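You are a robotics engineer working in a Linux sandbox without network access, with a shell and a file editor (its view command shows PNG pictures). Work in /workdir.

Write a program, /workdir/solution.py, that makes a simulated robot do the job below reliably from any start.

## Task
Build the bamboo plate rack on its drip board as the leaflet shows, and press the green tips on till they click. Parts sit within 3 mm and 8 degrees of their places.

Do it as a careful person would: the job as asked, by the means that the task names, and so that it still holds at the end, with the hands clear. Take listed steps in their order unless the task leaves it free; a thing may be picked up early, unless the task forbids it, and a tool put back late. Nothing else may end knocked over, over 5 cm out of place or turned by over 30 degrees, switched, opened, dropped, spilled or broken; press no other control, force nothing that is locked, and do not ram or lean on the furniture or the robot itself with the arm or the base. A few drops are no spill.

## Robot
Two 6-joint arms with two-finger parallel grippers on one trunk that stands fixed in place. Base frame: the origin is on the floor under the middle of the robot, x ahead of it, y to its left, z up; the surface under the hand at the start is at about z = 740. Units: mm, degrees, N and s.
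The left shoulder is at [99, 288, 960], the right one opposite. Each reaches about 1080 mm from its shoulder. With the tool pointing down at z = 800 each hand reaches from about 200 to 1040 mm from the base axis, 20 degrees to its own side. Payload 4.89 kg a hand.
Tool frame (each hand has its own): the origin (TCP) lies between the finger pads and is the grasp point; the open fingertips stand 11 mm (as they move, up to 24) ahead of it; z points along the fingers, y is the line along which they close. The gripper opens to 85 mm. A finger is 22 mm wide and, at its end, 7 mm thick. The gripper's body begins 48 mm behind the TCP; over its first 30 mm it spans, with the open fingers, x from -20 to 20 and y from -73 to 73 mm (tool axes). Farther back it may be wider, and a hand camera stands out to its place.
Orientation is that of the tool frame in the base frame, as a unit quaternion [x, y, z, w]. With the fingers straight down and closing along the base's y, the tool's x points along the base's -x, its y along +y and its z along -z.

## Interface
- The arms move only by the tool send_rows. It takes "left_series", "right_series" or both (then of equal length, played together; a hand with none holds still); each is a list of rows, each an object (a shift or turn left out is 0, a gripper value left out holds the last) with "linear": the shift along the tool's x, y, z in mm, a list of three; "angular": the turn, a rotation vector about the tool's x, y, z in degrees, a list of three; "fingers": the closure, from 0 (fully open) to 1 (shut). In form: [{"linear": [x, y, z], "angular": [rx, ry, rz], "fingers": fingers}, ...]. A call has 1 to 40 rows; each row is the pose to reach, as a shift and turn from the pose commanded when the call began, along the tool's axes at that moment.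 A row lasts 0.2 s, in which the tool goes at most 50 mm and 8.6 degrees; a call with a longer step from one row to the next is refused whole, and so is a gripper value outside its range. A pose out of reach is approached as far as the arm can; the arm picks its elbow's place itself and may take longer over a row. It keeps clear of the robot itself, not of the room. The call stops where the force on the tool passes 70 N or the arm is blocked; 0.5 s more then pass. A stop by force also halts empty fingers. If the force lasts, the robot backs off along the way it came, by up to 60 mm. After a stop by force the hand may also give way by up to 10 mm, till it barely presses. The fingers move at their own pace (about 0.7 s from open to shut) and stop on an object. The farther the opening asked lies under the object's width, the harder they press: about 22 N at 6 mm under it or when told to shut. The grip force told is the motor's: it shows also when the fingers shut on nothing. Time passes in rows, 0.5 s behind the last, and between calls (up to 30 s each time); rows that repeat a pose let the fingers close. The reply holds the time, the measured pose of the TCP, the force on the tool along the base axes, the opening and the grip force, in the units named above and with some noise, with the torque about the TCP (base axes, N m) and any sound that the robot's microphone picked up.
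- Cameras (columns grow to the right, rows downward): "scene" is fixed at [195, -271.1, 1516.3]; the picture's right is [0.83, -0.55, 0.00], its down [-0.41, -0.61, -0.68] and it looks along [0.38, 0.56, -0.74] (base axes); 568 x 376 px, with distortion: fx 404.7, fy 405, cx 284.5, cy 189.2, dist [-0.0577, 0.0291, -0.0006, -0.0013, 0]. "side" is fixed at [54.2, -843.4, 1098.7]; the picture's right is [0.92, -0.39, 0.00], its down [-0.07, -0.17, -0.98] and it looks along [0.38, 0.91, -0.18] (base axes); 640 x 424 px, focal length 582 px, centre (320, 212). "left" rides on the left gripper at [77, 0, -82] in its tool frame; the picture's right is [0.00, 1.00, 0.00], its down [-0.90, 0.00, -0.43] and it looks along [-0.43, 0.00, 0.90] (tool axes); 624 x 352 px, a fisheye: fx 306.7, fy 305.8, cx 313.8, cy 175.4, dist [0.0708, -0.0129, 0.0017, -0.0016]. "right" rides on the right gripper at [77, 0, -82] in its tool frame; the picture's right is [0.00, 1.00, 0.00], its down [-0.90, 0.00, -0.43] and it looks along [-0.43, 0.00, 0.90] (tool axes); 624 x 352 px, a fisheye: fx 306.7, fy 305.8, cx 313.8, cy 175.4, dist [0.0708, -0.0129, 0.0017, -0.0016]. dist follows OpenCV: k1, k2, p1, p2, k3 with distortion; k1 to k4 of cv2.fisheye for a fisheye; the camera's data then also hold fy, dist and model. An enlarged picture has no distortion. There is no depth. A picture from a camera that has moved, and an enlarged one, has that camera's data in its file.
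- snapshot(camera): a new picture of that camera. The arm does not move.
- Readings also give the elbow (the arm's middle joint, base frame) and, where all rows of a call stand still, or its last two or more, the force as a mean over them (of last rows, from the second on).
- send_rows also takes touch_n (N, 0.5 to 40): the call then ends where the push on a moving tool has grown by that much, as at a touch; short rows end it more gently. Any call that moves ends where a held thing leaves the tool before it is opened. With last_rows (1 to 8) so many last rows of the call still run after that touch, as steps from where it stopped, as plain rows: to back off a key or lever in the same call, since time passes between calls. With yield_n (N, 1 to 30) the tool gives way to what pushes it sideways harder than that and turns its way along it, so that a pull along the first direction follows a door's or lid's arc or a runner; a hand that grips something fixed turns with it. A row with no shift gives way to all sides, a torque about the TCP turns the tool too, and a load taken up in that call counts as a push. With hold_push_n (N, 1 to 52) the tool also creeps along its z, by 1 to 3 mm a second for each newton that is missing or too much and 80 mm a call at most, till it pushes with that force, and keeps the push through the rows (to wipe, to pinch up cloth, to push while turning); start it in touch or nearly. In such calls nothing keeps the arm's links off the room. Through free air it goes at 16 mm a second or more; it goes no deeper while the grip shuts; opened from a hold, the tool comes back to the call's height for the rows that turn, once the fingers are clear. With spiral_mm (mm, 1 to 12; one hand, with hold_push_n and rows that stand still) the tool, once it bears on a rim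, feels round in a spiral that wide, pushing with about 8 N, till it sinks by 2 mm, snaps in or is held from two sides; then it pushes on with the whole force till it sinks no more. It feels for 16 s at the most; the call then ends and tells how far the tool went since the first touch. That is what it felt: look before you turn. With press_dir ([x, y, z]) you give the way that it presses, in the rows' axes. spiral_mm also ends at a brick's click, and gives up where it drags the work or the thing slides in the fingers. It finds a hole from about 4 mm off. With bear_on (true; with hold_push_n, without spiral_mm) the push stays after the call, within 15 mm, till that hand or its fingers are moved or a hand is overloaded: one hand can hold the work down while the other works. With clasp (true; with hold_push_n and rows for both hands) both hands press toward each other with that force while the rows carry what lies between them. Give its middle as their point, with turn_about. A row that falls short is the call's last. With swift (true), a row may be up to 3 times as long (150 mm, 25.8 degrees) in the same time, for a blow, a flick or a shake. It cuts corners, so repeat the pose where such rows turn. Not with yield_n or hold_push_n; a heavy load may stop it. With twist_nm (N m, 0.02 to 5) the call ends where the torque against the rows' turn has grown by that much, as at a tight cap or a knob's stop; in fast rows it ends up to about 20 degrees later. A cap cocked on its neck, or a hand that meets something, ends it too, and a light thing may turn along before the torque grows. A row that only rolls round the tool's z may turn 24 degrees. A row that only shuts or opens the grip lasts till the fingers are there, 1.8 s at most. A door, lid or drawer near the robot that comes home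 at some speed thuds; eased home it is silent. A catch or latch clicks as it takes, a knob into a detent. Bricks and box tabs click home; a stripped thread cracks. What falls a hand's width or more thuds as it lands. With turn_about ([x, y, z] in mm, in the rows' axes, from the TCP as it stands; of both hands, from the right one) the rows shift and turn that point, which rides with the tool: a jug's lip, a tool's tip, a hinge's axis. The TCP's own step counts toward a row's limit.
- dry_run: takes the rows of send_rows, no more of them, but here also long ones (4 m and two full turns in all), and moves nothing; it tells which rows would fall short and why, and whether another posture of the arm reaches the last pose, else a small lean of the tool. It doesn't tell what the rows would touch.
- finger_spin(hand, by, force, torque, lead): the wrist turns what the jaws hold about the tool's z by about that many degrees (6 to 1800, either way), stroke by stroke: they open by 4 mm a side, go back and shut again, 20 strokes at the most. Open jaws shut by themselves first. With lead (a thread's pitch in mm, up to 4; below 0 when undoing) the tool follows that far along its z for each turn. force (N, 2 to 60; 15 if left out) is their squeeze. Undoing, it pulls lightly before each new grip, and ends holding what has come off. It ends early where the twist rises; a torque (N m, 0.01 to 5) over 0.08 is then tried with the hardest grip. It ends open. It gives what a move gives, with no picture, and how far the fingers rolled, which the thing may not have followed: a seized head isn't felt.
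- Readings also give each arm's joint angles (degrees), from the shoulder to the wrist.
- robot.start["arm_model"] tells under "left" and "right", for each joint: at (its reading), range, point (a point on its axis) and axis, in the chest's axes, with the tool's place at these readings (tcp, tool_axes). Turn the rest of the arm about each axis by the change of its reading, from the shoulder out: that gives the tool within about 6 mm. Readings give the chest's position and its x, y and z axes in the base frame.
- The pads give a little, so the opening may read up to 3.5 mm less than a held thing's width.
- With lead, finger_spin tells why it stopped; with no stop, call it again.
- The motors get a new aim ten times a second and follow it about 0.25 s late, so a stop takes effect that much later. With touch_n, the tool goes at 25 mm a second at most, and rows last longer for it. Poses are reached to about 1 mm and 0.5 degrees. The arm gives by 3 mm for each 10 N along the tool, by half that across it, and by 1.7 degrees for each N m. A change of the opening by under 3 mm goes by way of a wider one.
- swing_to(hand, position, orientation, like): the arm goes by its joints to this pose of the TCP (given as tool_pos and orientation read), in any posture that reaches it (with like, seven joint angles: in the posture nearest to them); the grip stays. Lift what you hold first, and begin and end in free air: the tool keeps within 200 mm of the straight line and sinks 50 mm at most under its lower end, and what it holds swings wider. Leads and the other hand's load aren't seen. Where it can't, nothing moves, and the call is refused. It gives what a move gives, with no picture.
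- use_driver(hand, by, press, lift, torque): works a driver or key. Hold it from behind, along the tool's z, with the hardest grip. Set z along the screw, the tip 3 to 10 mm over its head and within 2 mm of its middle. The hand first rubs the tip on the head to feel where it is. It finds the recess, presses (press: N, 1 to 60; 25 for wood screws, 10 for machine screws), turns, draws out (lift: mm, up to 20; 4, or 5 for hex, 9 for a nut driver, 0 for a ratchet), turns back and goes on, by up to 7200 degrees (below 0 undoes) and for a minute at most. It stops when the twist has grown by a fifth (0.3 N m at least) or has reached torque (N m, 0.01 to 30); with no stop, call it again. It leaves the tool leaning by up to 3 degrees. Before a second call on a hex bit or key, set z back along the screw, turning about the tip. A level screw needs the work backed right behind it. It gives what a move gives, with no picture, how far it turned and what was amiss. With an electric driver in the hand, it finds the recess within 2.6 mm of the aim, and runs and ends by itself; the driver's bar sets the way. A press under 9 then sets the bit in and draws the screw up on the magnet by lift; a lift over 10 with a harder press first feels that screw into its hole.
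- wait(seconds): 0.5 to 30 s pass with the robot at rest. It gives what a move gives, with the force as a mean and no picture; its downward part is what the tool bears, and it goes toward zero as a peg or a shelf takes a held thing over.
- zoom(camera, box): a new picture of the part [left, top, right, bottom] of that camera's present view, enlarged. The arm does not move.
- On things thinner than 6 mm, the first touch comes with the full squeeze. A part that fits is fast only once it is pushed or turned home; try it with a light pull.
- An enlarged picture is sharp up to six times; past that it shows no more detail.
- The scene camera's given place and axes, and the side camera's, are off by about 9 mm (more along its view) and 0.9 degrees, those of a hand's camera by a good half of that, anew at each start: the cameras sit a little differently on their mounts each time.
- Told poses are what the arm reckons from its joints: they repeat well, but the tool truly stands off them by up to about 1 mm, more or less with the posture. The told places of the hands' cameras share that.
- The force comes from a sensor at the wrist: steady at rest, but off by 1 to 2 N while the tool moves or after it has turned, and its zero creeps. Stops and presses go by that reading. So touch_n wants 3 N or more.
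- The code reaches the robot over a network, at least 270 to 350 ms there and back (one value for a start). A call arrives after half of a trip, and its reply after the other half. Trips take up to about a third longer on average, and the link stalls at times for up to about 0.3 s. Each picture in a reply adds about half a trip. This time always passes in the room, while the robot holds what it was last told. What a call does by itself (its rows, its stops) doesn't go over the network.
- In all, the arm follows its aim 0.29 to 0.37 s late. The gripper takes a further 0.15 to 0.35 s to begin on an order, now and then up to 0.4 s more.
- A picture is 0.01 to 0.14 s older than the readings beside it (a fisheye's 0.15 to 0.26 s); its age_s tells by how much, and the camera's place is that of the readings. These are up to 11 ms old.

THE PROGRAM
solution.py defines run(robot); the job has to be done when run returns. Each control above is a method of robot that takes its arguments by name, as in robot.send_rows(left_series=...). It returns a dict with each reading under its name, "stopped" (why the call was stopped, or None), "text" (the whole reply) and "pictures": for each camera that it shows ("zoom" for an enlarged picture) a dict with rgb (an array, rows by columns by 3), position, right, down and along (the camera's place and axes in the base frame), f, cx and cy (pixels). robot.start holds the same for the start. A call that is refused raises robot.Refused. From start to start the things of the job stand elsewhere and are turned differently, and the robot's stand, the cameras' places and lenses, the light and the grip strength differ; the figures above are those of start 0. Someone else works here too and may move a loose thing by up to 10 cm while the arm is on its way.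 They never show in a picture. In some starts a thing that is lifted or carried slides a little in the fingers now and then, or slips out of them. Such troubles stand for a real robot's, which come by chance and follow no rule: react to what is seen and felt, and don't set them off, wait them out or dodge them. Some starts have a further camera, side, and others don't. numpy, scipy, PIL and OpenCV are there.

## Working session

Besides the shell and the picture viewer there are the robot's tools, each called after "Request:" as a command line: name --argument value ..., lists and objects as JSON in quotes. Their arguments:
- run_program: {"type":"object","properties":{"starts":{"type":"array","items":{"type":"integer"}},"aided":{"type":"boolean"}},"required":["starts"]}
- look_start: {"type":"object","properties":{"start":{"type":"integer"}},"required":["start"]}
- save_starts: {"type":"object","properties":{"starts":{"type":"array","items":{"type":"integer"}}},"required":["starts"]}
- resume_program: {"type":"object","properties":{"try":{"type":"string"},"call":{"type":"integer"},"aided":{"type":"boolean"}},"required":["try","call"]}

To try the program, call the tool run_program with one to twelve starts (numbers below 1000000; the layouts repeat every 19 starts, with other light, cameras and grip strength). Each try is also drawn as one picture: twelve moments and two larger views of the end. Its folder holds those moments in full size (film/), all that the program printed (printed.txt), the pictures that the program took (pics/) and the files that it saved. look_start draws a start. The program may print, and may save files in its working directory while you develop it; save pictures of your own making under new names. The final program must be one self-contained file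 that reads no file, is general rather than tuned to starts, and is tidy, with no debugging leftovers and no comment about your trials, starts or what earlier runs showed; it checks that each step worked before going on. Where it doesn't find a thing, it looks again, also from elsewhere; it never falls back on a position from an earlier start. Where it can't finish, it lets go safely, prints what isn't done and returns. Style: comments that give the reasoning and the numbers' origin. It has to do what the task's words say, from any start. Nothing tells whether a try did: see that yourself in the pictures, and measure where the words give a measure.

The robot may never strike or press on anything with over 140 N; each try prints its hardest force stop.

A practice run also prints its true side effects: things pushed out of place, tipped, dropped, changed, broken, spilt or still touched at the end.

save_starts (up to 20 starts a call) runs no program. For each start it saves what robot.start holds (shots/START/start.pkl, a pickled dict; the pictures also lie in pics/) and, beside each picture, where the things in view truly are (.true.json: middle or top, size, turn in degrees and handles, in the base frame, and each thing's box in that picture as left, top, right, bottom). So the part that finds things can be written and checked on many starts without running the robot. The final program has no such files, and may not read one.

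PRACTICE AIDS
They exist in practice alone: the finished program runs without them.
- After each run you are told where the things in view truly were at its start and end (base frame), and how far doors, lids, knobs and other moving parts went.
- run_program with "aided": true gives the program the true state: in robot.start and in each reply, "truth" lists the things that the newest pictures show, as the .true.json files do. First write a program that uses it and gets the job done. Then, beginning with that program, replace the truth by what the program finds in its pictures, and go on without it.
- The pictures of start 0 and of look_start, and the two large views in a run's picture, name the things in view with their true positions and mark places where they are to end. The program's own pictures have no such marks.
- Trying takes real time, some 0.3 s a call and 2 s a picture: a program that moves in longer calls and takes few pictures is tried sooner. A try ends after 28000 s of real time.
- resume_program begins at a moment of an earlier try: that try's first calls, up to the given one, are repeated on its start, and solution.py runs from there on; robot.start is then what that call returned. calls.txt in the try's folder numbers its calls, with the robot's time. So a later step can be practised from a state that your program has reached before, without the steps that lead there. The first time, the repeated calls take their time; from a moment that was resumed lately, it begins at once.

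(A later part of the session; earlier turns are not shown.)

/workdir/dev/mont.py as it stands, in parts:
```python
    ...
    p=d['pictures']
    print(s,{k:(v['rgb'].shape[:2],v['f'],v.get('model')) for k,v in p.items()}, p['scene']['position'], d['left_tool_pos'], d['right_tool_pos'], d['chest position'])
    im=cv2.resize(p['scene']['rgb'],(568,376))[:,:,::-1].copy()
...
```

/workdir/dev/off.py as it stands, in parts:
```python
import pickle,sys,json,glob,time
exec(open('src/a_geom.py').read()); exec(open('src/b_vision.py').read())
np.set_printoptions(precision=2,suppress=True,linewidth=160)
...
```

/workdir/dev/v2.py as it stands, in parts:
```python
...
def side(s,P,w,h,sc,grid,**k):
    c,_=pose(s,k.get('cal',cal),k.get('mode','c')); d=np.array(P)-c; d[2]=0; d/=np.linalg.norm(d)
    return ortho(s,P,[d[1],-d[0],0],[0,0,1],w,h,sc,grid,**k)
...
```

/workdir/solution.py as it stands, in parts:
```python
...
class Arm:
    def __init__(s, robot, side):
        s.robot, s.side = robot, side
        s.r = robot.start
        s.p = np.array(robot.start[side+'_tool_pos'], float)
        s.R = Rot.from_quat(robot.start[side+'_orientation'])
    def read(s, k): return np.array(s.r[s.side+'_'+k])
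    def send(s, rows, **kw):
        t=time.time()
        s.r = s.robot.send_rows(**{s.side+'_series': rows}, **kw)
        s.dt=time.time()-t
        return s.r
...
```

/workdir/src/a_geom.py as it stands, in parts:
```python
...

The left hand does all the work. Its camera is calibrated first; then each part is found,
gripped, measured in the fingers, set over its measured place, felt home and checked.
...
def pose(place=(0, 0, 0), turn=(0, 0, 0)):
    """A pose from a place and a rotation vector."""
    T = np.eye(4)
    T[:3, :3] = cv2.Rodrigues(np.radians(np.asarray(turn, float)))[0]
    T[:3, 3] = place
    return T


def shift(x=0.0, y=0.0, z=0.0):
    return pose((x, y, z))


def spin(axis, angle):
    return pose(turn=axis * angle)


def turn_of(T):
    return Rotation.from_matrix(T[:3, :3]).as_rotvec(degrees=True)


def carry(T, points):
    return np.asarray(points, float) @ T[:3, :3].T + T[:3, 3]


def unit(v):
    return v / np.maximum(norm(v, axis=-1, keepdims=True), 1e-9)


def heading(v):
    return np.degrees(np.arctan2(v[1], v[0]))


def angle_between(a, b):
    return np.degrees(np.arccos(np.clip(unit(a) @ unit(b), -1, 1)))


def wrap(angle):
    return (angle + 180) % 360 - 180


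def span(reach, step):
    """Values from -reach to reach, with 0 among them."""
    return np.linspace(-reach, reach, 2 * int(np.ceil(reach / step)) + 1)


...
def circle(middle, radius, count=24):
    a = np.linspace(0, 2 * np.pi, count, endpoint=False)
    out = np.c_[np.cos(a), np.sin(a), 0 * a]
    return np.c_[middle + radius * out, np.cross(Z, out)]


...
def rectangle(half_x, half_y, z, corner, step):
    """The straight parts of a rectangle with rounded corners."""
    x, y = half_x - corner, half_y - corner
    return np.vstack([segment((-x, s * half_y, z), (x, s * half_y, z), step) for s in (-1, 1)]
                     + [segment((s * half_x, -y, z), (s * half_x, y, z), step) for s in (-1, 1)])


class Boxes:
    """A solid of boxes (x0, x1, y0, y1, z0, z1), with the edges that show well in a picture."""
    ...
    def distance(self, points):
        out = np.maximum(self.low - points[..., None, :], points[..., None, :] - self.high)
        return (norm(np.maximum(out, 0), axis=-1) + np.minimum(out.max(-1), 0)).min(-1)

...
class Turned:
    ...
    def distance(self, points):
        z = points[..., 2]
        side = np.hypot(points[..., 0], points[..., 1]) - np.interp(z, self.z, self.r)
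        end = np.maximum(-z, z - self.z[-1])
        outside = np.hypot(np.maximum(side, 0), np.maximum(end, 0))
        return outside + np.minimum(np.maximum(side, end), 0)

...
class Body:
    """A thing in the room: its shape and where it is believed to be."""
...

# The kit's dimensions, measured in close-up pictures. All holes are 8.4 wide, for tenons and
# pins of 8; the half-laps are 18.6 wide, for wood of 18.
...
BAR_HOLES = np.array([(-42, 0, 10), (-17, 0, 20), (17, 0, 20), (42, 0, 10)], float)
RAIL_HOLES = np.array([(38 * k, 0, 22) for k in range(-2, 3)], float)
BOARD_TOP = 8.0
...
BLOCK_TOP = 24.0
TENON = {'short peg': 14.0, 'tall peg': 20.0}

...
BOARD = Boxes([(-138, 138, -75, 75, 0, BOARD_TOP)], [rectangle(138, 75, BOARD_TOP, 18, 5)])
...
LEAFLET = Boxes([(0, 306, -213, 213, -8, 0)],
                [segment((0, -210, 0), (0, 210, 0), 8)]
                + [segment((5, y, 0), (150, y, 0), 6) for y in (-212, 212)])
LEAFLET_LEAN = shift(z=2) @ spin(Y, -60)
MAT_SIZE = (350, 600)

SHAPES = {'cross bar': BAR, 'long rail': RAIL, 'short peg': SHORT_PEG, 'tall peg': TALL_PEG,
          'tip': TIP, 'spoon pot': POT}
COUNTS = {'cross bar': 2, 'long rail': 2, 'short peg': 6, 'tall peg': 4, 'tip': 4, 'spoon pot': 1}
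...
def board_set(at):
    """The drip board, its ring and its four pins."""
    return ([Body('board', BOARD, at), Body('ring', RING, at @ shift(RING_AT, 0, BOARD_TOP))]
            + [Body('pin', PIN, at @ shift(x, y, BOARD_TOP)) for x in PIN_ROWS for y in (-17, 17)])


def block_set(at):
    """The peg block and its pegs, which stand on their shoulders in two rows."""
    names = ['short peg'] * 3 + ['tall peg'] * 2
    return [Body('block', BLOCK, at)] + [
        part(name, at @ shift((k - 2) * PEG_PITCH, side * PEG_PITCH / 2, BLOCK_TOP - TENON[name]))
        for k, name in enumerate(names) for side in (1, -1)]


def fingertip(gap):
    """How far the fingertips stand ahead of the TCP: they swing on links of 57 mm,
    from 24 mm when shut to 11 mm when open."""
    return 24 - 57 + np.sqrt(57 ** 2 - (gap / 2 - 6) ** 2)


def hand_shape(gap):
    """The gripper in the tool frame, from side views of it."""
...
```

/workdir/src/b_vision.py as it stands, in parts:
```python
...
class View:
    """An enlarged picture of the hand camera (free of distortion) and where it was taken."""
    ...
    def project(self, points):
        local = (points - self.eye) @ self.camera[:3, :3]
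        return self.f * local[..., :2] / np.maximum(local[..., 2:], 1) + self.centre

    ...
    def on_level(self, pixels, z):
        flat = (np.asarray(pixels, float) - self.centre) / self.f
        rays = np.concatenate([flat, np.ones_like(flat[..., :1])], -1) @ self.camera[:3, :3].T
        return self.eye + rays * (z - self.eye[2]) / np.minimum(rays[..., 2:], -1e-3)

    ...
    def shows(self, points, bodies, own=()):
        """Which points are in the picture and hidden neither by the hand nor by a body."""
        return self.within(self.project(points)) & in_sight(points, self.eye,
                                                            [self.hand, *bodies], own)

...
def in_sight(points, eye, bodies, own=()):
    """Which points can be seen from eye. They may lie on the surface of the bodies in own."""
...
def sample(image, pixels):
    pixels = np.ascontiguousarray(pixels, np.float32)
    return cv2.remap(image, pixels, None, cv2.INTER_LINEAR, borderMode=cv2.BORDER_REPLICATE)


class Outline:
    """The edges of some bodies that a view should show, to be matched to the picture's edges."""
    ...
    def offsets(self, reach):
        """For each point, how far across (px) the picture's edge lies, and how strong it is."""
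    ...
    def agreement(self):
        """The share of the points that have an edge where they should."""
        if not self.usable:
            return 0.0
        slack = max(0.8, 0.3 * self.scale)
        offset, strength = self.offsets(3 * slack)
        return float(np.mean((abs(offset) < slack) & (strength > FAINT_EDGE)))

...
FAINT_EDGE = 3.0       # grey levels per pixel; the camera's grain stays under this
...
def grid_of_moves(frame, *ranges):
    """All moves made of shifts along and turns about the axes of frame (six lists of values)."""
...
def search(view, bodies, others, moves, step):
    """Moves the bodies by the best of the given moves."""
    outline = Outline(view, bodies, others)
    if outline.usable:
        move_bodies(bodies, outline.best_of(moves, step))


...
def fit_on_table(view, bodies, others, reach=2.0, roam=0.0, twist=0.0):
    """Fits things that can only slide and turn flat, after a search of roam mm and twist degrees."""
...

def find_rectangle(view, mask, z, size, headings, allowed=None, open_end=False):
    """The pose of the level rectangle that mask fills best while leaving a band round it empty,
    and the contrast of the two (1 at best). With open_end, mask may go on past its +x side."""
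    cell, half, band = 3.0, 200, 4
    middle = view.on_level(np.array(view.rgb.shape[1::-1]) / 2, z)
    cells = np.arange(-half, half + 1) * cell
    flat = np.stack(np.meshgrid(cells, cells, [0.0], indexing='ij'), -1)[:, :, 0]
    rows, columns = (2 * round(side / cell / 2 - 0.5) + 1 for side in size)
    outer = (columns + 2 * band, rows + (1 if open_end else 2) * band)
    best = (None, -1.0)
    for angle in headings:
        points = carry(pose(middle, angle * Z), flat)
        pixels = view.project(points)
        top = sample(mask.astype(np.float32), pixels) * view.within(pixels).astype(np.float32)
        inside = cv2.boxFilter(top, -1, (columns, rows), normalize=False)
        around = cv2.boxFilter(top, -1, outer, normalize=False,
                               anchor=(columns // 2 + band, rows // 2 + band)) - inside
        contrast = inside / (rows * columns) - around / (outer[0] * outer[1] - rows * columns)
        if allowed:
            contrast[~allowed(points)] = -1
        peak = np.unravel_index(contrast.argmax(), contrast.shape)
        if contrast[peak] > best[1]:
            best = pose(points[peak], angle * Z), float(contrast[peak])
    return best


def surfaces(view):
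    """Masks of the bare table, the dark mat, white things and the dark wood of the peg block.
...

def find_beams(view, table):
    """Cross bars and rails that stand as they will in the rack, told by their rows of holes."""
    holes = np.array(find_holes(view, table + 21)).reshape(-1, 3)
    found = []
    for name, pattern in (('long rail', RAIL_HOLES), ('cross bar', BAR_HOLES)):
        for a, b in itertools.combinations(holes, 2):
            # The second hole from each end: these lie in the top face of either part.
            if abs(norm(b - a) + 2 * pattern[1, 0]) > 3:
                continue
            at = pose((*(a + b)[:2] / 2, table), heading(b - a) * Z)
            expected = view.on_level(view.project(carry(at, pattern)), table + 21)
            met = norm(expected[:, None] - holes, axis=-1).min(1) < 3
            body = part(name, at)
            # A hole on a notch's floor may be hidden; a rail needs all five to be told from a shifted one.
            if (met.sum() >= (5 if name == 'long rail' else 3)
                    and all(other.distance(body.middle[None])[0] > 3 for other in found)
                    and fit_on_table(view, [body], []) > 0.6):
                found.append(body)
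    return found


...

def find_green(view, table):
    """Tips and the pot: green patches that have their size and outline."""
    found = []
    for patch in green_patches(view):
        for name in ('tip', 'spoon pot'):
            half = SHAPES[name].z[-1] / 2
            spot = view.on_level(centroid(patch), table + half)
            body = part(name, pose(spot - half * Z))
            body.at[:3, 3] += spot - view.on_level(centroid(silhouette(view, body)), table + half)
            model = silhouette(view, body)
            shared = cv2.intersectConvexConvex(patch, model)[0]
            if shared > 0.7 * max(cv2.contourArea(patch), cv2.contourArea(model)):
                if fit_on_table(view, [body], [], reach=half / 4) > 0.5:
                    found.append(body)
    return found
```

View /workdir/dev/t.png

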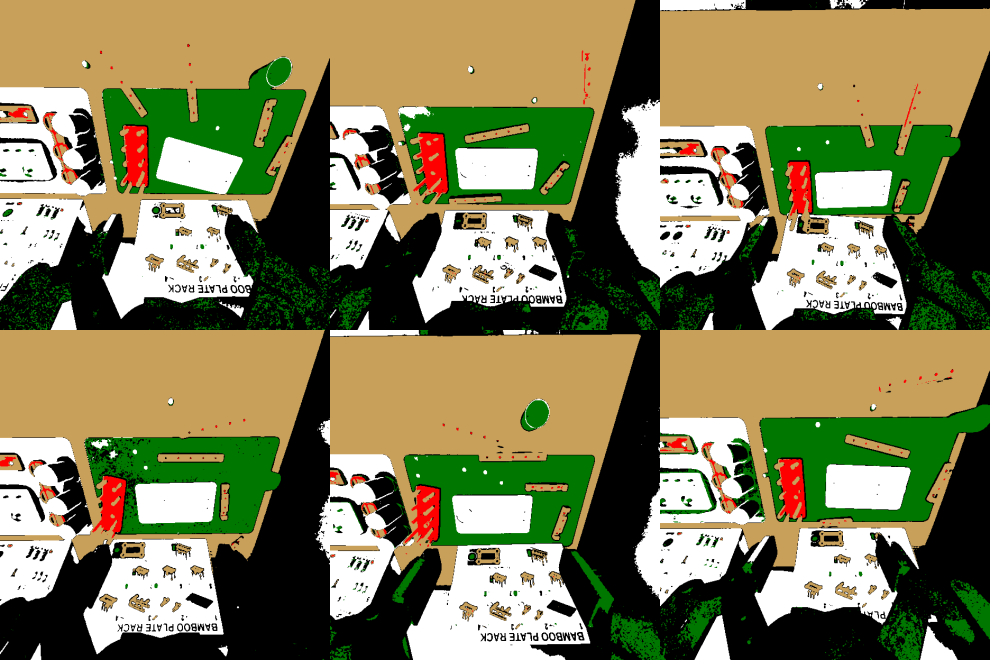

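```bash
cd /workdir; python3 - <<'E'
s=open('src/b_vision.py').read()
s=s.replace('''def find_rectangle(view, mask, z, size, headings, allowed=None, open_end=False):
    """The pose of the level rectangle that mask fills best while leaving a band round it empty,
    and the contrast of the two (1 at best). With open_end, mask may go on past its +x side."""
    cell, half, band = 3.0, 200, 4
    middle = view.on_level(np.array(view.rgb.shape[1::-1]) / 2, z)''','''def find_slab(view, mask, table, size, headings, allowed=None, open_end=False):
    """The pose of the slab whose top the mask fills best while leaving a band round it empty,
    and the contrast of the two (1 at best). With open_end, mask may go on past its +x side."""
    cell, half, band = 3.0, 220, 4
    middle = view.on_level(np.array(view.rgb.shape[1::-1]) / 2, table + size[2])''')
s=s.replace("for side in size)","for side in size[:2])").replace("best = pose(points[peak], angle * Z)","best = pose(points[peak] - size[2] * Z, angle * Z)")
open('src/b_vision.py','w').write(s)
s=open('src/a_geom.py').read()
s=s.replace("MAT_SIZE = (350, 600)\n","MAT = Boxes([(-174, 174, -299, 299, 0, 0)], [rectangle(174, 299, 0, 25, 8)])\n")
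open('src/a_geom.py','w').write(s)
E
cat > src/c_arm.py <<'E'


# ---------------------------------------------------------------- the arm

DOWN = spin(Y, 180)            # fingers down, closing along y, the camera on the robot's side
OPEN = 85.0


class Mishap(Exception):
    """A step did not work; the hand is made safe and the step is tried again."""


class Arm:
    """One arm: moves through poses of the base frame, and the latest readings."""

    def __init__(self, robot, side):
        self.robot, self.side, self.reply = robot, side, robot.start
        self.aim = self.measured       # rows count from the commanded pose, so that is tracked

    def reading(self, name):
        return np.array(self.reply[f'{self.side}_{name}'], float)

    @property
    def measured(self):
        turn = Rotation.from_quat(self.reading('orientation')).as_rotvec(degrees=True)
        return pose(self.reading('tool_pos'), turn)

    @property
    def gap(self):
        return float(self.reading('finger_gap'))

    def play(self, poses, gap=None, **options):
        """Sends poses as rows, in as many calls as it takes; gives the reason of a stop, if any."""
        while poses:
            rows = []
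            for target in poses[:40]:
                step = inv(self.aim) @ target
                if norm(turn_of(step)) > 165:      # a rotation vector flips at half a turn
                    break
                rows.append({'linear': step[:3, 3].tolist(), 'angular': turn_of(step).tolist()})
                if gap is not None:
                    rows[-1]['fingers'] = float(np.clip(1 - gap / OPEN, 0, 1))
            self.reply = self.robot.send_rows(**{f'{self.side}_series': rows}, **options)
            self.aim, poses = poses[len(rows) - 1], poses[len(rows):]
            if self.reply['stopped'] or 'hold_push_n' in options:
                self.aim = self.measured
            if self.reply['stopped']:
                return self.reply['stopped']
        return None

    def slide(self, by, speed=150.0, rest=0, **options):
        """Goes straight by a vector at speed mm/s (a row lasts 0.2 s), then stays for rest rows."""
        count = max(1, int(np.ceil(norm(by) / (0.2 * speed))))
        poses = [pose(np.multiply(by, k / count)) @ self.aim for k in range(1, count + 1)]
        return self.play(poses + poses[-1:] * rest, **options)

    def grip(self, gap):
        self.play([self.aim], gap)

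    def wait(self):
        self.reply = self.robot.wait(seconds=0.5)

    def settle(self, place):
        """Takes out the half millimetre by which the arm misses a commanded place."""
        for _ in range(3):
            miss = place - self.reading('tool_pos')
            if norm(miss[:2]) < 0.2:
                break
            self.slide(miss, rest=1)


class Linkage:
    """The left arm's posture for a pose of the tool, in closed form, elbow up."""

    def __init__(self, start):
        model = start['arm_model']['left']
        points = np.array(model['point']) + start['chest position']
        axes = np.array(model['axis'])
        self.base, sideways = points[0], axes[1]
        self.upper = norm(np.cross(points[3] - points[1], sideways))
        self.fore = norm(np.cross(points[4] - points[3], sideways))
        self.offset = (self.base - points[5]) @ sideways
        self.link = (points[6] - points[5]) @ axes[5]
        wrist = points[5] + self.link * axes[5]
        self.length = norm(np.add(model['tcp'], start['chest position']) - wrist)
        self.roll_limit = model['range'][6][1] - 6

    def posture(self, tool):
        """The hand's heading as the joints count it (not wrapped) and balls (x, y, z, radius) that
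        cover the arm; None where the arm would be at a limit or near a singular posture."""
        along = tool[:3, 2]
        wrist = tool[:3, 3] - self.length * along
        out = wrist - self.base
        if norm(out[:2]) < 2 * self.offset:
            return None
        bearing = heading(out) + np.degrees(np.arcsin(self.offset / norm(out[:2])))
        forward, sideways = spin(Z, bearing)[:3, :2].T
        link = unit(np.cross(along, sideways))
        corner = wrist - self.link * link
        far, high = (corner - self.base) @ forward, (corner - self.base)[2]
        bend = np.arccos(np.clip((far ** 2 + high ** 2 - self.upper ** 2 - self.fore ** 2)
                                 / (2 * self.upper * self.fore), -1, 1))
        roll = heading((-link @ tool[:3, 0], -link @ tool[:3, 1]))
        if not (22 < np.degrees(bend) < 155 and abs(roll) < self.roll_limit
                and abs(along @ sideways) < 0.87 and link @ forward > 0 and link[2] > -0.8):
            return None
        lean = np.arctan2(far, high) - np.arctan2(self.fore * np.sin(bend),
                                                  self.upper + self.fore * np.cos(bend))
        elbow = self.base + self.upper * (np.sin(lean) * forward + np.cos(lean) * Z)
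        # The forearm runs 13 cm to the left of the hand, and the motor at its end stands out more.
        motor = corner + self.offset * sideways
        balls = [(wrist, 52), (wrist + 45 * along, 45), (corner, 55), (motor + 12 * sideways, 48),
                 ((motor + corner) / 2, 48), ((motor + elbow) / 2, 48), (elbow, 72)]
        return bearing + roll, np.array([(*middle, radius) for middle, radius in balls])


def attitude(yaw, lean=(0, 0, 0)):
    """The hand pointing down, turned to yaw, then tipped by a level rotation vector."""
    return pose(turn=lean) @ spin(Z, yaw) @ DOWN


def yaw_and_lean(tool):
    lean = unit(np.cross(-Z, tool[:3, 2])) * angle_between(-Z, tool[:3, 2])
    return heading((pose(turn=-lean) @ tool @ DOWN)[:3, 0]), lean


class Planner:
    """Keeps the hand, the arm and a held part off the bodies of the room."""

    def __init__(self, start):
        self.linkage = Linkage(start)
        self.bodies = []
        self.skins = {}

    def clearance(self, tool, gap, ignore=(), load=None):
        """Room to spare at a pose, beyond 2.5 mm for the fingers and the load (points in the
        tool frame), 7 mm for the rest of the hand and 12 mm for the arm."""
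        posture = self.linkage.posture(tool)
        if posture is None:
            return -np.inf
        gap = round(gap)
        if gap not in self.skins:
            skin = hand_shape(gap).skin()
            self.skins[gap] = np.c_[skin, np.where(skin[:, 2] > fingertip(gap) - 43, 2.5, 7)]
        hand = self.skins[gap]
        if load is not None:
            hand = np.vstack([hand, np.c_[load, np.full(len(load), 2.5)]])
        points, balls = carry(tool, hand[:, :3]), posture[1]
        spare = 20.0
        for body in self.bodies:
            if body not in ignore:
                spare = min(spare, (body.distance(balls[:, :3], 110.0) - balls[:, 3] - 12).min(),
                            (body.distance(points, 27.0) - hand[:, 3]).min())
                if spare < -25:
                    break
        return spare

    def line(self, start, goal, speed):
        """Rows from start to goal. The hand turns the way its last joint allows, which may be the
        long way round, by 8 degrees a row at most, and the first and last rows are short."""
        ends = []
        for tool in (start, goal):
            yaw, lean = yaw_and_lean(tool)
            posture = self.linkage.posture(tool)
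            counted = posture[0] if posture else heading(tool[:3, 3] - self.linkage.base) + 12
            ends.append(np.r_[tool[:3, 3], counted + wrap(yaw - counted), lean])
        change = ends[1] - ends[0]
        count = int(np.ceil(max(norm(change[:3]) / (0.2 * speed),
                                (abs(change[3]) + norm(change[4:])) / 8)))
        parts = np.r_[(np.arange(count) + 0.5) / max(count, 1), 1]
        return [pose(v[:3]) @ attitude(v[3], v[4:]) for v in ends[0] + parts[:, None] * change]

    def route(self, start, goal, gap, load=None):
        """The lowest way of the form up, across, down that is clear; None if there is none."""
        speed = 230 if load is None else 160
        ends = [self.clearance(tool, gap, load=load) for tool in (start, goal)]
        low = min(start[2, 3], goal[2, 3])
        for level, back in itertools.product(low + np.arange(0, 330, 25), (0, 60)):
            # At long reach the arm cannot rise straight up, so it may draw back as it does.
            over = [pose(max(level - tool[2, 3], 0) * Z - back * X) @ tool for tool in (start, goal)]
            across = self.line(*over, 100)
            # The arm lags and cuts corners, so more room is asked on the way than at its ends.
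            wanted = [min(12, *(end - 1 + norm(tool[:3, 3] - at[:3, 3]) / 8
                                for end, at in zip(ends, (start, goal)))) for tool in across]
            checks = list(zip(across, np.minimum(wanted, max(min(ends), 0) + 6)))
            if level > low + 200:
                checks = [(tool, min(*ends, 0) - 1) for tool in across]
            checks += [(tool, min(ends[0], 0) - 1) for tool in self.line(start, over[0], 100)]
            checks += [(tool, min(ends[1], 0) - 1) for tool in self.line(over[1], goal, 100)]
            if all(self.clearance(tool, gap, load=load) >= room for tool, room in checks):
                stops = [start, *over, goal]
                return [row for a, b in zip(stops, stops[1:]) if not np.allclose(a, b)
                        for row in self.line(a, b, speed)]
        return None
E
cat > src/d_job.py <<'E'


# ---------------------------------------------------------------- looking about

class Worker:
    """The left hand with its camera, and what it knows of the room."""

    def __init__(self, robot):
        self.robot = robot
        self.arm = Arm(robot, 'left')
        self.planner = Planner(robot.start)
        self.bodies = self.planner.bodies
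        self.lens = robot.start['pictures']['left']
        # The camera as it is meant to sit on the hand, and as it is found to sit.
        self.nominal = shift(77, 0, -82) @ spin(Y, -25.56) @ spin(Z, 90)
        self.mount = self.nominal.copy()
        self.table = 740.0
        self.mat = None
        self.rack, self.loose = [], []
        self.held, self.in_hand = None, None       # the part in the fingers, its pose in the tool

    def load(self):
        return None if self.held is None else carry(self.in_hand, self.held.shape.skin())

    def go(self, goal, gap=None):
        """Takes the hand to goal round all that is known, setting the fingers on the way."""
        rows = self.planner.route(self.arm.aim, goal, max(self.arm.gap, gap or 0), self.load())
        if rows is None:
            raise Mishap('no clear way for the hand')
        stop = self.arm.play(rows + [goal], gap)
        if stop or norm(self.arm.reading('tool_pos') - goal[:3, 3]) > 5:
            self.arm.aim = self.arm.measured
            raise Mishap(stop or 'the hand fell short of its goal')

    def zoom(self, box):
        # The picture is up to 0.26 s old, so the hand has to have been at rest for that long.
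        self.arm.wait()
        picture = self.robot.zoom(camera='left', box=box)['pictures']['zoom']
        # The picture's axes are told more finely than the tool's; its place is told less truly.
        tool = pose(self.arm.reading('tool_pos'))
        axes = np.array([picture[k] for k in ('right', 'down', 'along')]).T
        tool[:3, :3] = Rotation.from_matrix(axes).as_matrix() @ self.nominal[:3, :3].T
        return View(picture, tool, self.arm.gap, self.mount)

    def look(self, point, radius):
        """An enlarged picture of a ball round a point, from where the hand is."""
        local = carry(inv(self.arm.measured @ self.mount), point)
        off_axis = np.radians(angle_between(local, Z))
        bent = off_axis * np.polyval([*self.lens['dist'][::-1], 1], off_axis ** 2)
        middle = (self.lens['cx'], self.lens['cy']) + self.lens['f'] * bent * unit(local[:2])
        half = max(self.lens['f'] * np.arctan(radius / norm(local)), 55)     # six times at most
        size = np.array(self.lens['rgb'].shape[1::-1])
        middle = np.clip(middle, 0, size)
        corners = np.clip([middle - half, middle + half], 0, size)
        return self.zoom([int(v) for v in corners.ravel()])

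    def vantage(self, points, height=130.0, like=None, own=()):
        """A clear pose of the open hand, with the TCP about height over the points, from which
        they are seen steeply. Poses turned like the given one come first."""
        target = points.mean(0)
        yaw, lean = yaw_and_lean(self.arm.aim if like is None else like)
        leans = [lean, 0 * Z] + [carry(spin(Z, a), size * X)
                                 for size in (18, 32) for a in range(0, 360, 45)]
        options = []
        for turn, tip, aside in itertools.product(range(-150, 181, 30), leans, (0, -70, 70)):
            tool = pose(target) @ attitude(yaw + turn, tip) @ shift(-15, aside, -height)
            slant = angle_between((tool @ self.mount)[:3, 3] - target, Z)
            options.append((abs(turn) / 6 + max(slant, 20) + norm(tip - lean) / 5 + norm(tip) / 4,
                            tool))
        best, most = None, 0.3
        for _, tool in sorted(options, key=lambda option: option[0]):
            if self.planner.clearance(tool, OPEN) > 4:
                share = in_sight(points, (tool @ self.mount)[:3, 3],
                                 [b for b in self.bodies if b not in own]
                                 + [Body('hand', hand_shape(OPEN), tool)]).mean()
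                if share > most:
                    best, most = tool, share
                if share > 0.85:
                    break
        if best is None:
            raise Mishap('no clear view')
        return best

    def visit(self, body, height=130.0, like=None, margin=15.0):
        """Goes to where the upper part of a body shows well and takes a picture of it."""
        skin = carry(body.at, body.shape.skin(14.0))
        top = skin[skin[:, 2] > skin[:, 2].max() - 12]
        self.go(self.vantage(top, height, like, [body]), OPEN)
        return self.look(top.mean(0), norm(top - top.mean(0), axis=1).max() + margin)

    def others(self, *bodies):
        return [body for body in self.bodies if body not in bodies]

    def overview(self, place):
        self.go(pose(place) @ DOWN, OPEN)
        return self.zoom([60, 0, 564, 300])

    def map_room(self, view):
        """Finds the mat, the leaflet and the table's edges in a wide view; False if it cannot."""
        masks = surfaces(view)
        at, contrast = find_slab(view, masks['mat'], self.table, (348, 598, 0), span(12, 1.5))
        if contrast < 0.25:
            return False
        mat = Body('mat', MAT, at)
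        fit_on_table(view, [mat], [], reach=12)
        at, contrast = find_slab(
            view, masks['white'], self.table, (24, 428, 2), heading(mat.at[:3, 0]) + span(16, 2),
            lambda p: (abs(carry(inv(mat.at), p) - (210, 0, 0)) < 150).all(-1), open_end=True)
        if contrast < 0.4:
            return False
        leaflet = Body('leaflet', LEAFLET, at @ shift(-12) @ LEAFLET_LEAN)
        fit_on_table(view, [leaflet], [], reach=6)
        # The side wall rises where the strip of bare table beside the mat ends.
        ys = np.arange(305.0, 700, 2)
        strip = view.project(carry(mat.at, np.stack(np.meshgrid(span(170, 10), ys, [0]), -1)[:, :, 0]))
        bare = sample(masks['table'].astype(np.float32), strip).mean(1)
        wall = ys[np.argmax(bare < 0.3)] if (bare < 0.3).any() else ys[-1]
        room = Boxes([(-450, 400, -1500, wall, -60, -1.5),        # the table
                      (-1500, 600, wall, wall + 300, -60, 1200),  # the side wall
                      (390, 700, -1500, 1000, -60, 1200),         # the wall behind the table
                      (-175, 175, -1000, -346, 0, 102),           # the next mat, with its jars
                      (175, 390, -1000, -400, 0, 270)])           # and its leaflet
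        self.mat = mat.at
        self.bodies[:] = [Body('room', room, mat.at), leaflet]
        return True

    def in_work_area(self, body):
        """Leaves out the leaflet's drawings and what belongs to the next job."""
        x, y, _ = carry(inv(self.mat), body.middle)
        u, v, _ = carry(LEAFLET_LEAN @ inv(self.bodies[1].at), body.middle)
        return -450 < x < 390 and y > -345 and not (u > 0 and abs(v) < 212)

    def detect(self, view):
        found = find_beams(view, self.table) + find_green(view, self.table)
        return [body for body in found if self.in_work_area(body)
                and view.shows(body.middle[None], self.bodies[:2]).all()]

    def sweep(self, turn=0):
        """Views from above that together cover the work area, beside the leaflet too."""
        for x, y, yaw in ((-20, 0, 0), (-230, 170, 0), (-230, -170, 0), (-40, -290, -30),
                          (150, -290, -30), (130, 0, 0), (0, 230, 40), (230, 270, 30)):
            like = self.mat @ attitude(yaw + turn)
            point = carry(self.mat, (x, y, 30))
            try:
                self.go(self.vantage(point[None], 240, like, self.bodies[2:]), OPEN)
            except Mishap:
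                continue
            yield self.look(point, 210)

    def calibrate(self, beam):
        """Finds how the camera sits on the hand, and the table's height, from a beam's holes seen
        with the hand turned four ways and tipped two ways; False if the views disagree."""
        pattern = RAIL_HOLES if beam.name == 'long rail' else BAR_HOLES
        sightings = []
        for yaw, pitch in ((0, 0), (110, 0), (60, -25), (-40, 22), (-130, 0), (-70, -25)):
            tools = [pose(beam.middle - back * Y) @ attitude(yaw) @ spin(Y, pitch) @ shift(-30, 0, -h)
                     for back in (0, 50, 100) for h in (200, 250)]
            tool = next((t for t in tools if self.planner.clearance(t, OPEN) > 10), None)
            if tool is None:
                continue
            self.go(tool, OPEN)
            view = self.look(beam.middle, 115)
            for seen in find_beams(view, self.table):
                if seen.name == beam.name and norm(seen.middle - beam.middle) < 35:
                    order = 1 if seen.at[:3, 0] @ beam.at[:3, 0] > 0 else -1
                    sightings.append((view, view.project(carry(seen.at, pattern))[::order]))
        if len(sightings) < 4:
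            return False

        def misses(v):
            self.mount[:] = self.nominal @ pose(v[:3], v[3:6])
            holes = carry(beam.at @ pose(v[6:9], v[9] * Z), pattern)
            # The last terms hold the camera and the table near their told places, in case the
            # views leave them open: 5 mm, 0.5 degrees and 2 mm count like 0.3 px.
            return np.concatenate([(view.project(holes) - pixels).ravel() for view, pixels in sightings]
                                  + [0.06 * v[:3], 0.6 * v[3:6], 0.15 * v[8:9]])

        solution = least_squares(misses, np.zeros(10)).x
        if misses(solution).std() > 0.8:
            self.mount[:] = self.nominal
            return False
        self.table += solution[8]
        return True

    def get_bearings(self):
        """Maps the room, calibrates the camera and finds the board and the peg block."""
        for place in ((680, 230, 1190), (600, 130, 1230), (560, 280, 1230)):
            wide = self.overview(place)
            if not self.map_room(wide):
                continue
            for view in itertools.chain([wide], self.sweep()):
                beams = [b for b in self.detect(view) if b.name == 'long rail']
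                if beams and self.calibrate(min(beams, key=lambda b: norm(
                        b.middle - carry(self.mat, (-120, -50, 0))))):
                    break
            else:
                continue
            wide = self.overview(place)
            if self.map_room(wide) and self.find_board(wide) and self.find_block(wide):
                self.note(self.detect(wide))
                return
        raise Mishap('the work place was not recognised')

    def find_board(self, wide):
        at, contrast = find_slab(wide, surfaces(wide)['white'], self.table, (276, 150, BOARD_TOP),
                                 range(0, 180, 3),
                                 lambda p: (abs(carry(inv(self.mat), p)) < (200, 300, 50)).all(-1))
        if contrast < 0.4:
            return False
        self.go(pose(at[:3, 3]) @ attitude(wrap(2 * heading(at[:3, 1])) / 2) @ shift(-45, 0, -215), OPEN)
        view = self.look(at[:3, 3], 165)
        board = Body('board', BOARD, at)
        if fit_on_table(view, [board], [], reach=8) < 0.5:
            return False
        self.rack = max((board_set(board.at @ spin(Z, turn)) for turn in (0, 180)),
                        key=lambda bodies: Outline(view, bodies[1:]).agreement())
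        self.bodies += self.rack
        return True

    def find_block(self, wide):
        at, contrast = find_slab(wide, surfaces(wide)['block'], self.table, (206, 72, BLOCK_TOP),
                                 range(0, 180, 3),
                                 lambda p: (abs(carry(inv(self.mat), p)) < (400, 330, 50)).all(-1))
        if contrast < 0.3:
            return False
        self.go(self.vantage(carry(at, [(0, 0, 90)]), 160, attitude(-90)), OPEN)
        view = self.look(carry(at, (0, 0, 70)), 150)
        options = [block_set(at @ spin(Z, turn)) for turn in (0, 180)]
        merits = [fit_on_table(view, bodies, [], roam=8, twist=4) for bodies in options]
        if max(merits) < 0.6:
            return False
        self.bodies += options[np.argmax(merits)]
        self.loose += options[np.argmax(merits)][1:]
        return True

    def note(self, found):
        """Adds newly seen loose parts to what is known."""
        for body in found:
            known = [b for b in self.loose + self.rack
                     if b.name == body.name and norm(b.middle - body.middle) < 16]
            if not known:
                self.loose.append(body)
                self.bodies.append(body)
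            elif known[0] in self.loose:
                known[0].at = body.at

    def missing(self):
        return [name for name, count in COUNTS.items()
                if sum(body.name == name for body in self.loose + self.rack) < count]

    def survey(self):
        for turn in (0, -70, 70):
            if not self.missing():
                return
            for view in self.sweep(turn):
                self.note(self.detect(view))
                if not self.missing():
                    return


# ---------------------------------------------------------------- building

class Seat:
    """Where a part belongs: offset from the mean pose of the bodies that it is set on."""

    def __init__(self, name, guides, locate, depth):
        self.name, self.guides, self.locate, self.depth = name, guides, locate, depth


# name: width, height of the pads' hold, how far the fingertips pass it, opening to spare
GRIPS = {'cross bar': (18, 11, 8, 22), 'long rail': (18, 12, 9, 22), 'short peg': (12, 63, 16, 12),
         'tall peg': (12, 104, 13, 12), 'tip': (17, 9, 7, 14), 'spoon pot': (56, 68, 16, 20)}


def turns_of(name):
    return (0, 180) if name in ('cross bar', 'long rail') else range(0, 360, 15)


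class Builder(Worker):

    def grasp(self, name, pitch):
        width, height, inset, _ = GRIPS[name]
        p = np.radians(pitch)
        inset = min(inset, (height - 2.5 - 11 * abs(np.sin(p))) / np.cos(p))
        return shift(z=height) @ DOWN @ spin(Y, pitch) @ shift(z=inset - fingertip(width))

    def best_turn(self, name, at, grasp, gap, ignore, yaw, rise):
        best = (-np.inf, None)
        for turn in turns_of(name):
            tool = at @ spin(Z, turn) @ grasp
            posture = self.planner.linkage.posture(tool)
            if posture is None:
                continue
            cost = abs(posture[0] - yaw) / 30
            if 8 - cost < best[0]:
                continue
            spare = 8
            for h in (0, rise / 2, rise):
                spare = min(spare, self.planner.clearance(shift(z=h) @ tool, gap, ignore) + 0)
                if spare < 0:
                    break
            if spare >= 0 and spare - cost > best[0]:
                best = spare - cost, turn
        return best

    def plan(self, body, seat):
        width, _, _, extra = GRIPS[body.name]
        best = (-np.inf, None)
        for pitch in (0, -10, 10, -20, 20, -30, 30, -40, 40):
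            if 16 - abs(pitch) / 2 < best[0]:
                break
            grasp = self.grasp(body.name, pitch)
            a, pick = self.best_turn(body.name, body.at, grasp, width + extra, [body], 0, 60)
            if pick is None:
                continue
            yaw = self.planner.linkage.posture(body.at @ spin(Z, pick) @ grasp)[0]
            b, put = self.best_turn(body.name, seat.locate(), grasp, width + 12, seat.guides, yaw / 2, 50)
            if put is not None and a + b - abs(pitch) / 2 > best[0]:
                best = a + b - abs(pitch) / 2, (grasp, pick, put)
        if best[1] is None:
            raise Mishap(f'no way to grip the {body.name}')
        return best[1]

    def pick(self, body, seat):
        width, _, _, extra = GRIPS[body.name]
        grasp, turn, put = self.plan(body, seat)
        body.at = body.at @ spin(Z, turn)
        view = self.visit(body, 100, body.at @ grasp, 25)
        twist = 2 if len(turns_of(body.name)) == 2 else 0
        if fit_on_table(view, [body], self.others(body), 1.5, 5, twist) < 0.55:
            raise Mishap(f'the {body.name} is not where it was')
        tool = body.at @ grasp
        top = carry(body.at, body.shape.skin())[:, 2].max()
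        rise = top + 12 - carry(tool, (0, 0, 24))[2]
        self.go(shift(z=rise + 25) @ tool, width + extra)
        self.arm.slide(-25 * Z, rest=1)
        self.arm.slide(tool[:3, 3] - self.arm.reading('tool_pos') + rise * Z, rest=0)
        if self.arm.slide(-rise * Z, 25, touch_n=6):
            raise Mishap('the fingers met something')
        self.arm.settle(tool[:3, 3])
        self.arm.grip(0)
        if abs(self.arm.gap - width) > 3:
            raise Mishap(f'the fingers missed the {body.name}')
        self.held, self.in_hand = body, inv(grasp)
        self.loose.remove(body)
        self.bodies.remove(body)
        self.arm.slide(35 * Z, 60)
        return put

    def measure_held(self, view):
        body = self.held
        body.at = view.tool @ self.in_hand
        frame = view.tool @ shift(z=12)
        moves = grid_of_moves(frame, span(4, 0.5), [0], span(10, 1), [0], span(6, 1), [0])
        search(view, [body], self.bodies, moves, 0.6)
        merit = fit(view, [body], self.bodies, frame, (2, 0.3, 2, 0.3, 2, 0.3), 1.2)
        self.in_hand = inv(view.tool) @ body.at
        return merit

    def set_in(self, seat, put):
        body, arm = self.held, self.arm
        aside = {'cross bar': 45, 'long rail': 30, 'spoon pot': 0}.get(body.name, 0)
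        lift = seat.depth + {'spoon pot': 110, 'cross bar': 12, 'long rail': 12}.get(body.name, 25)
        over = shift(z=lift) @ seat.locate() @ spin(Z, put)
        if aside:
            over = min((over @ shift(y=s * aside) for s in (-1, 1)),
                       key=lambda at: norm(at[:3, 3] - carry(self.rack[0].at, (-36, 0, 0))))
        self.go(over @ inv(self.in_hand))
        radius = {'cross bar': 85, 'long rail': 120, 'spoon pot': 100}.get(body.name, 45)
        view = self.look(carry(over, (0, 0, 15 if 'peg' in body.name else 0)), radius)
        a = self.measure_held(view)
        b = fit(view, seat.guides, self.others(*seat.guides) + [body], pose(seat.locate()[:3, 3]),
                (3, 3, 0, 0, 0, 0), 2.5)
        if a < 0.4 or b < 0.4:
            raise Mishap('not seen')
        tool = seat.locate() @ spin(Z, put) @ inv(self.in_hand)
        above = shift(z=seat.depth + 3) @ tool
        arm.play(self.planner.line(arm.aim, shift(z=8) @ above, 100) + [shift(z=4) @ above] + [above] * 2)
        arm.settle(above[:3, 3])
        arm.slide(-(seat.depth + 6) * Z, 8, touch_n=5)
        short = arm.reading('tool_pos')[2] - tool[2, 3]
        if short > 1.5:
            arm.play([arm.aim] * 3, hold_push_n=15, spiral_mm=3)
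        arm.play([arm.aim] * 8, hold_push_n=25 if body.name == 'tip' else 12)
        arm.grip(GRIPS[body.name][0] + 12)
        body.at = seat.locate()
        self.held = None
        self.rack.append(body)
        self.bodies.append(body)
        arm.slide(55 * Z, 100)
        view = self.visit(body, 110)
        c = fit(view, [body], self.others(body), body.at, (2, 2, 0, 0, 0, 2) if 'peg' not in body.name
                else (0, 0, 0, 2, 2, 0), 2.5)
        return body

    def install(self, seat):
        options = sorted((b for b in self.loose if b.name == seat.name), key=lambda b: b.at[0, 3])
        put = self.pick(options[0], seat)
        return self.set_in(seat, put)

    def build(self):
        board, ring, *pins = self.rack
        bars = [self.install(Seat('cross bar', pins[k:k + 2],
                                  lambda k=k: pins[k].at @ shift(y=17) @ spin(Z, 90), 12)) for k in (0, 2)]

        def rail_seat(side):
            a, b = (carry(bar.at, (side * 42, 0, 0)) for bar in bars)
            return pose((a + b) / 2, heading(b - a) * Z)

        sides = sorted((-1, 1), key=lambda side: -rail_seat(side)[0, 3])
        rails = [self.install(Seat('long rail', bars, lambda s=side: rail_seat(s), 20)) for side in sides]
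        pegs = {}
        for name, places in (('short peg', (-38, 0, 38)), ('tall peg', (-76, 76))):
            pegs[name] = [self.install(Seat(name, [rail], lambda r=rail, x=x, n=name: r.at @ shift(x, 0, 22 - TENON[n]), TENON[name]))
                          for rail in rails for x in places]
        for peg in pegs['tall peg']:
            self.install(Seat('tip', [peg], lambda p=peg: pose(carry(p.at, 119 * Z)), 9))
        self.install(Seat('spoon pot', [ring], lambda: ring.at, 11))


def run(robot):
    right = Arm(robot, 'right')
    right.slide(np.array([450, -450, 1080]) - right.aim[:3, 3], 230)
    builder = Builder(robot)
    builder.get_bearings()
    builder.survey()
    builder.build()
E
cat > dev/debug.py <<'E'


# ================= development hooks (never part of the final program)
import os as _os, pickle as _pk, sys as _sys, time as _time, traceback as _tb
np.set_printoptions(precision=2, suppress=True, linewidth=170)
_S = dict(n=0, w=None, calls=0, truth=None)
def _desc(b): return f'{b.name}({b.at[0,3]:.1f},{b.at[1,3]:.1f},{b.at[2,3]:.1f}|{heading(b.at[:3,0]):.1f} t{angle_between(b.at[:3,2],Z):.1f})'
def _log(*a): print('  .', *a, flush=True)
def _draw(v, groups, others=()):
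    im = np.clip(v.rgb[:, :, ::-1], 0, 255).astype(np.uint8).copy() if not hasattr(v, 'im') else v.im
    for g in groups:
        o = Outline(v, g, others)
        if not o.usable: continue
        sl = max(.8, .3*o.scale); off, st = o.offsets(3*sl)
        for p, d, s in zip(o.pixels, off, st):
            cv2.circle(im, tuple(np.round(p*16).astype(int)), 18, (255, 0, 0) if abs(d) < sl and s > FAINT_EDGE else (0, 0, 255), -1, cv2.LINE_AA, 4)
    v.im = im
    _os.makedirs('dbg', exist_ok=True); cv2.imwrite(f'dbg/{v.n:03d}.jpg', im, [1, 88])
_fit0 = fit
def fit(view, bodies, others, frame, play, reach=2.0):
    before = bodies[0].at.copy()
    r = _fit0(view, bodies, others, frame, play, reach)
    names = [f.name for f in _tb.extract_stack()]
    if not any(n in names for n in ('find_beams', 'find_green')):
        d = inv(frame) @ bodies[0].at @ inv(before) @ frame
        _log(f'fit v{view.n} {_desc(bodies[0])} x{len(bodies)} agree {r:.2f} moved', d[:3, 3], turn_of(d))
        _draw(view, [bodies], others)
    return r
_zoom0 = Worker.zoom
def _zoom(self, box):
    v = _zoom0(self, box); _S['w'] = self; v.n = _S['calls']
    _os.makedirs('dbg', exist_ok=True)
    _pk.dump(dict(tool=v.tool, gap=self.arm.gap, mount=self.mount.copy(), f=v.f, c=v.centre, table=self.table, mat=self.mat,
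                  bodies=[(b.name, b.at, b in self.rack) for b in self.bodies], held=self.held and self.held.name, in_hand=self.in_hand, truth=_S['truth']), open(f'dbg/{v.n:03d}.pkl', 'wb'))
    return v
Worker.zoom = _zoom
def _wrap(cls, name, before=None, after=None):
    f0 = getattr(cls, name)
    def f(self, *a, **k):
        if before: before(self, *a, **k)
        r = f0(self, *a, **k)
        if after: after(self, r, *a, **k)
        return r
    setattr(cls, name, f)
_wrap(Worker, 'calibrate', after=lambda s, r, *a: _log('calib', r, (inv(s.nominal)@s.mount)[:3, 3], turn_of(inv(s.nominal)@s.mount), 'table', round(s.table, 2)))
_wrap(Worker, 'map_room', after=lambda s, r, *a: _log('room', r, r and ('wall', s.bodies[0].shape.low[1, 1])))
_wrap(Worker, 'survey', after=lambda s, r, *a: _log('survey', s.missing(), [_desc(b) for b in s.loose if 'peg' not in b.name or b.at[2, 2] < .9]))
_wrap(Builder, 'install', before=lambda s, seat: print(f'== {seat.name} call {_S["calls"]} t={s.arm.reply["time"]}', flush=True))
def _mh0(s, *a): _S['ih'] = s.in_hand.copy()
def _mh1(s, r, *a):
    d = shift(z=-12) @ s.in_hand @ inv(_S['ih']) @ shift(z=12); _log('in hand moved', d[:3, 3], turn_of(d), 'foot', s.in_hand[:3, 3]-_S['ih'][:3, 3])
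_wrap(Builder, 'measure_held', _mh0, _mh1)
class _Robot:
    def __init__(s, r): s._r = r; s.start = r.start; s.Refused = r.Refused
    def __getattr__(s, n):
        def f(**k):
            r = getattr(s._r, n)(**k); _S['calls'] += 1
            if r.get('truth'): _S['truth'] = r['truth']
            if n == 'send_rows' and 'left_series' in k:
                o = {a: b for a, b in k.items() if a != 'left_series'}
                extra = [l for l in r['text'].split('\n') if not l.startswith(('time', 'left_', 'right_', 'chest', 'left joints', 'right joints'))]
                rows = k['left_series']
                if o or extra or (len(rows) == 1 and 'fingers' in rows[0]) or _VERBOSE:
                    _log(f'c{_S["calls"]} t{r["time"]} n{len(rows)}', o or '', 'p', r['left_tool_pos'], 'F', r['left_force'], 'gap', r['left_finger_gap'], ' | '.join(extra).replace('the force on the tool changed by as much as was asked; the commanded pose now lies on the row\'s line, as far along as the tool got', 'TOUCH')[:400])
            return r
        return f
_VERBOSE = False
_run0 = run
def run(robot):
    t = _time.time(); c = _time.process_time()
    out = _sys.stdout; _sys.stdout = open('log.txt', 'w')
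    try: _run0(_Robot(robot))
    except Exception: _tb.print_exc(file=_sys.stdout)
    _sys.stdout.close(); _sys.stdout = out
    L = [l for l in open('log.txt') if not l.startswith(('  .', '=='))]
    print(''.join(L[-12:])[-900:], f'real {_time.time()-t:.0f}s cpu {_time.process_time()-c:.0f}s')
E
cat > dev/build.sh <<'E'
#!/bin/bash
# build.sh [final] [extra files]
cd /workdir
if [ "$1" = final ]; then cat src/[a-z]_*.py > solution.py; else cat src/[a-z]_*.py dev/debug.py "$@" > solution.py; fi
python3 -m py_compile solution.py
E
chmod +x dev/build.sh; echo "_VERBOSE=True" > dev/x.py; dev/build.sh dev/x.py; python3 - <<'E'
import pickle
exec(open('/workdir/solution.py').read())
st=pickle.load(open('/workdir/shots/0/start.pkl','rb'))
L=Linkage(st); print(vars(L)); print(L.posture(pose(st['left_tool_pos'])@attitude(30)))
print(shift(77, 0, -82) @ spin(Y, -25.56) @ spin(Z, 90))
print(len(hand_shape(30).skin()), fingertip(85),fingertip(0))
E
```

```text
{'base': array([ 60. , 420. , 959.9]), 'upper': np.float64(425.0147475444026), 'fore': np.float64(392.08653381659354), 'offset': np.float64(134.01423), 'link': np.float64(100.04341999999998), 'length': np.float64(242.00001569550886), 'roll_limit': 169.0}
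(np.float64(30.0), array([[ 602.5 ,  441.7 , 1261.3 ,   52.  ],
       [ 602.5 ,  441.7 , 1216.3 ,   45.  ],
       [ 506.62,  413.15, 1261.3 ,   55.  ],
       [ 464.95,  553.09, 1261.3 ,   48.  ],
       [ 487.49,  477.37, 1261.3 ,   48.  ],
       [ 289.55,  488.35, 1321.45,   48.  ],
       [ 110.72,  435.1 , 1381.61,   72.  ]]))
[[  0.    -0.9   -0.43  77.  ]
 [  1.     0.     0.     0.  ]
 [  0.    -0.43   0.9  -82.  ]
 [  0.     0.     0.     1.  ]]
2334 10.780703511935485 23.683330883073552
```

Request:
run_program --starts '[16]' --aided true

```text
start 16: the program ran to its end; ended at 89 s after 43 calls; force stops 0; side effects: none; picture: runs/007_start16/film.png
truly, at the start (base frame, mm): drip board middle [752.0, 210.0, 750.0], turned -88.0 degrees; cross bar middle [743.0, 388.0, 750.0], turned -2.0 degrees; long rail middle [477.0, 269.0, 751.0], turned 42.0 degrees; cross bar middle [753.0, 451.0, 750.0], turned -16.0 degrees; long rail middle [632.0, 228.0, 751.0], turned -90.0 degrees; short peg middle [662.0, 23.0, 790.0], turned -92.0 degrees; short peg middle [660.0, -21.0, 790.0], turned -92.0 degrees; short peg middle [706.0, 21.0, 790.0], turned -92.0 degrees; short peg middle [704.0, -23.0, 790.0], turned -92.0 degrees; short peg middle [750.0, 20.0, 790.0], turned -92.0 degrees; short peg middle [748.0, -24.0, 790.0], turned -92.0 degrees; tall peg middle [794.0, 18.0, 808.0], turned -92.0 degrees; tall peg middle [792.0, -26.0, 808.0], turned -92.0 degrees; tall peg middle [838.0, 17.0, 808.0], turned -92.0 degrees; tall peg middle [836.0, -27.0, 808.0], turned -92.0 degrees; spoon pot middle [596.0, 402.0, 783.0], turned -118.0 degrees
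truly, at the end (base frame, mm): drip board middle [752.0, 210.0, 750.0], turned -88.0 degrees; cross bar middle [743.0, 388.0, 750.0], turned -2.0 degrees; long rail middle [477.0, 269.0, 751.0], turned 42.0 degrees; cross bar middle [753.0, 451.0, 750.0], turned -16.0 degrees; long rail middle [632.0, 228.0, 751.0], turned -90.0 degrees; short peg middle [662.0, 23.0, 790.0], turned -92.0 degrees; short peg middle [660.0, -21.0, 790.0], turned -92.0 degrees; short peg middle [706.0, 21.0, 790.0], turned -92.0 degrees; short peg middle [704.0, -23.0, 790.0], turned -92.0 degrees; short peg middle [750.0, 20.0, 790.0], turned -92.0 degrees; short peg middle [748.0, -24.0, 790.0], turned -92.0 degrees; tall peg middle [794.0, 18.0, 808.0], turned -92.0 degrees; tall peg middle [792.0, -26.0, 808.0], turned -92.0 degrees; tall peg middle [838.0, 17.0, 808.0], turned -92.0 degrees; tall peg middle [836.0, -27.0, 808.0], turned -92.0 degrees; spoon pot middle [596.0, 402.0, 783.0], turned -118.0 degrees
                              lambda k=k: pins[k].at @ shift(y=17) @ spin(Z, 90), 12)) for k in (0, 2)]
                              ^^^^^^^^^^^^^^^^^^^^^^^^^^^^^^^^^^^^^^^^^^^^^^^^^^^^^^^^
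  File "solution.py", line 1226, in f
    r = f0(self, *a, **k)
  File "solution.py", line 1156, in install
    put = self.pick(options[0], seat)
  File "solution.py", line 1084, in pick
    grasp, turn, put = self.plan(body, seat)
                       ~~~~~~~~~^^^^^^^^^^^^
  File "solution.py", line 1079, in plan
    raise Mishap(f'no way to grip the {body.name}')
<run_path>.Mishap: no way to grip the cross bar
 real 96s cpu 13s
```

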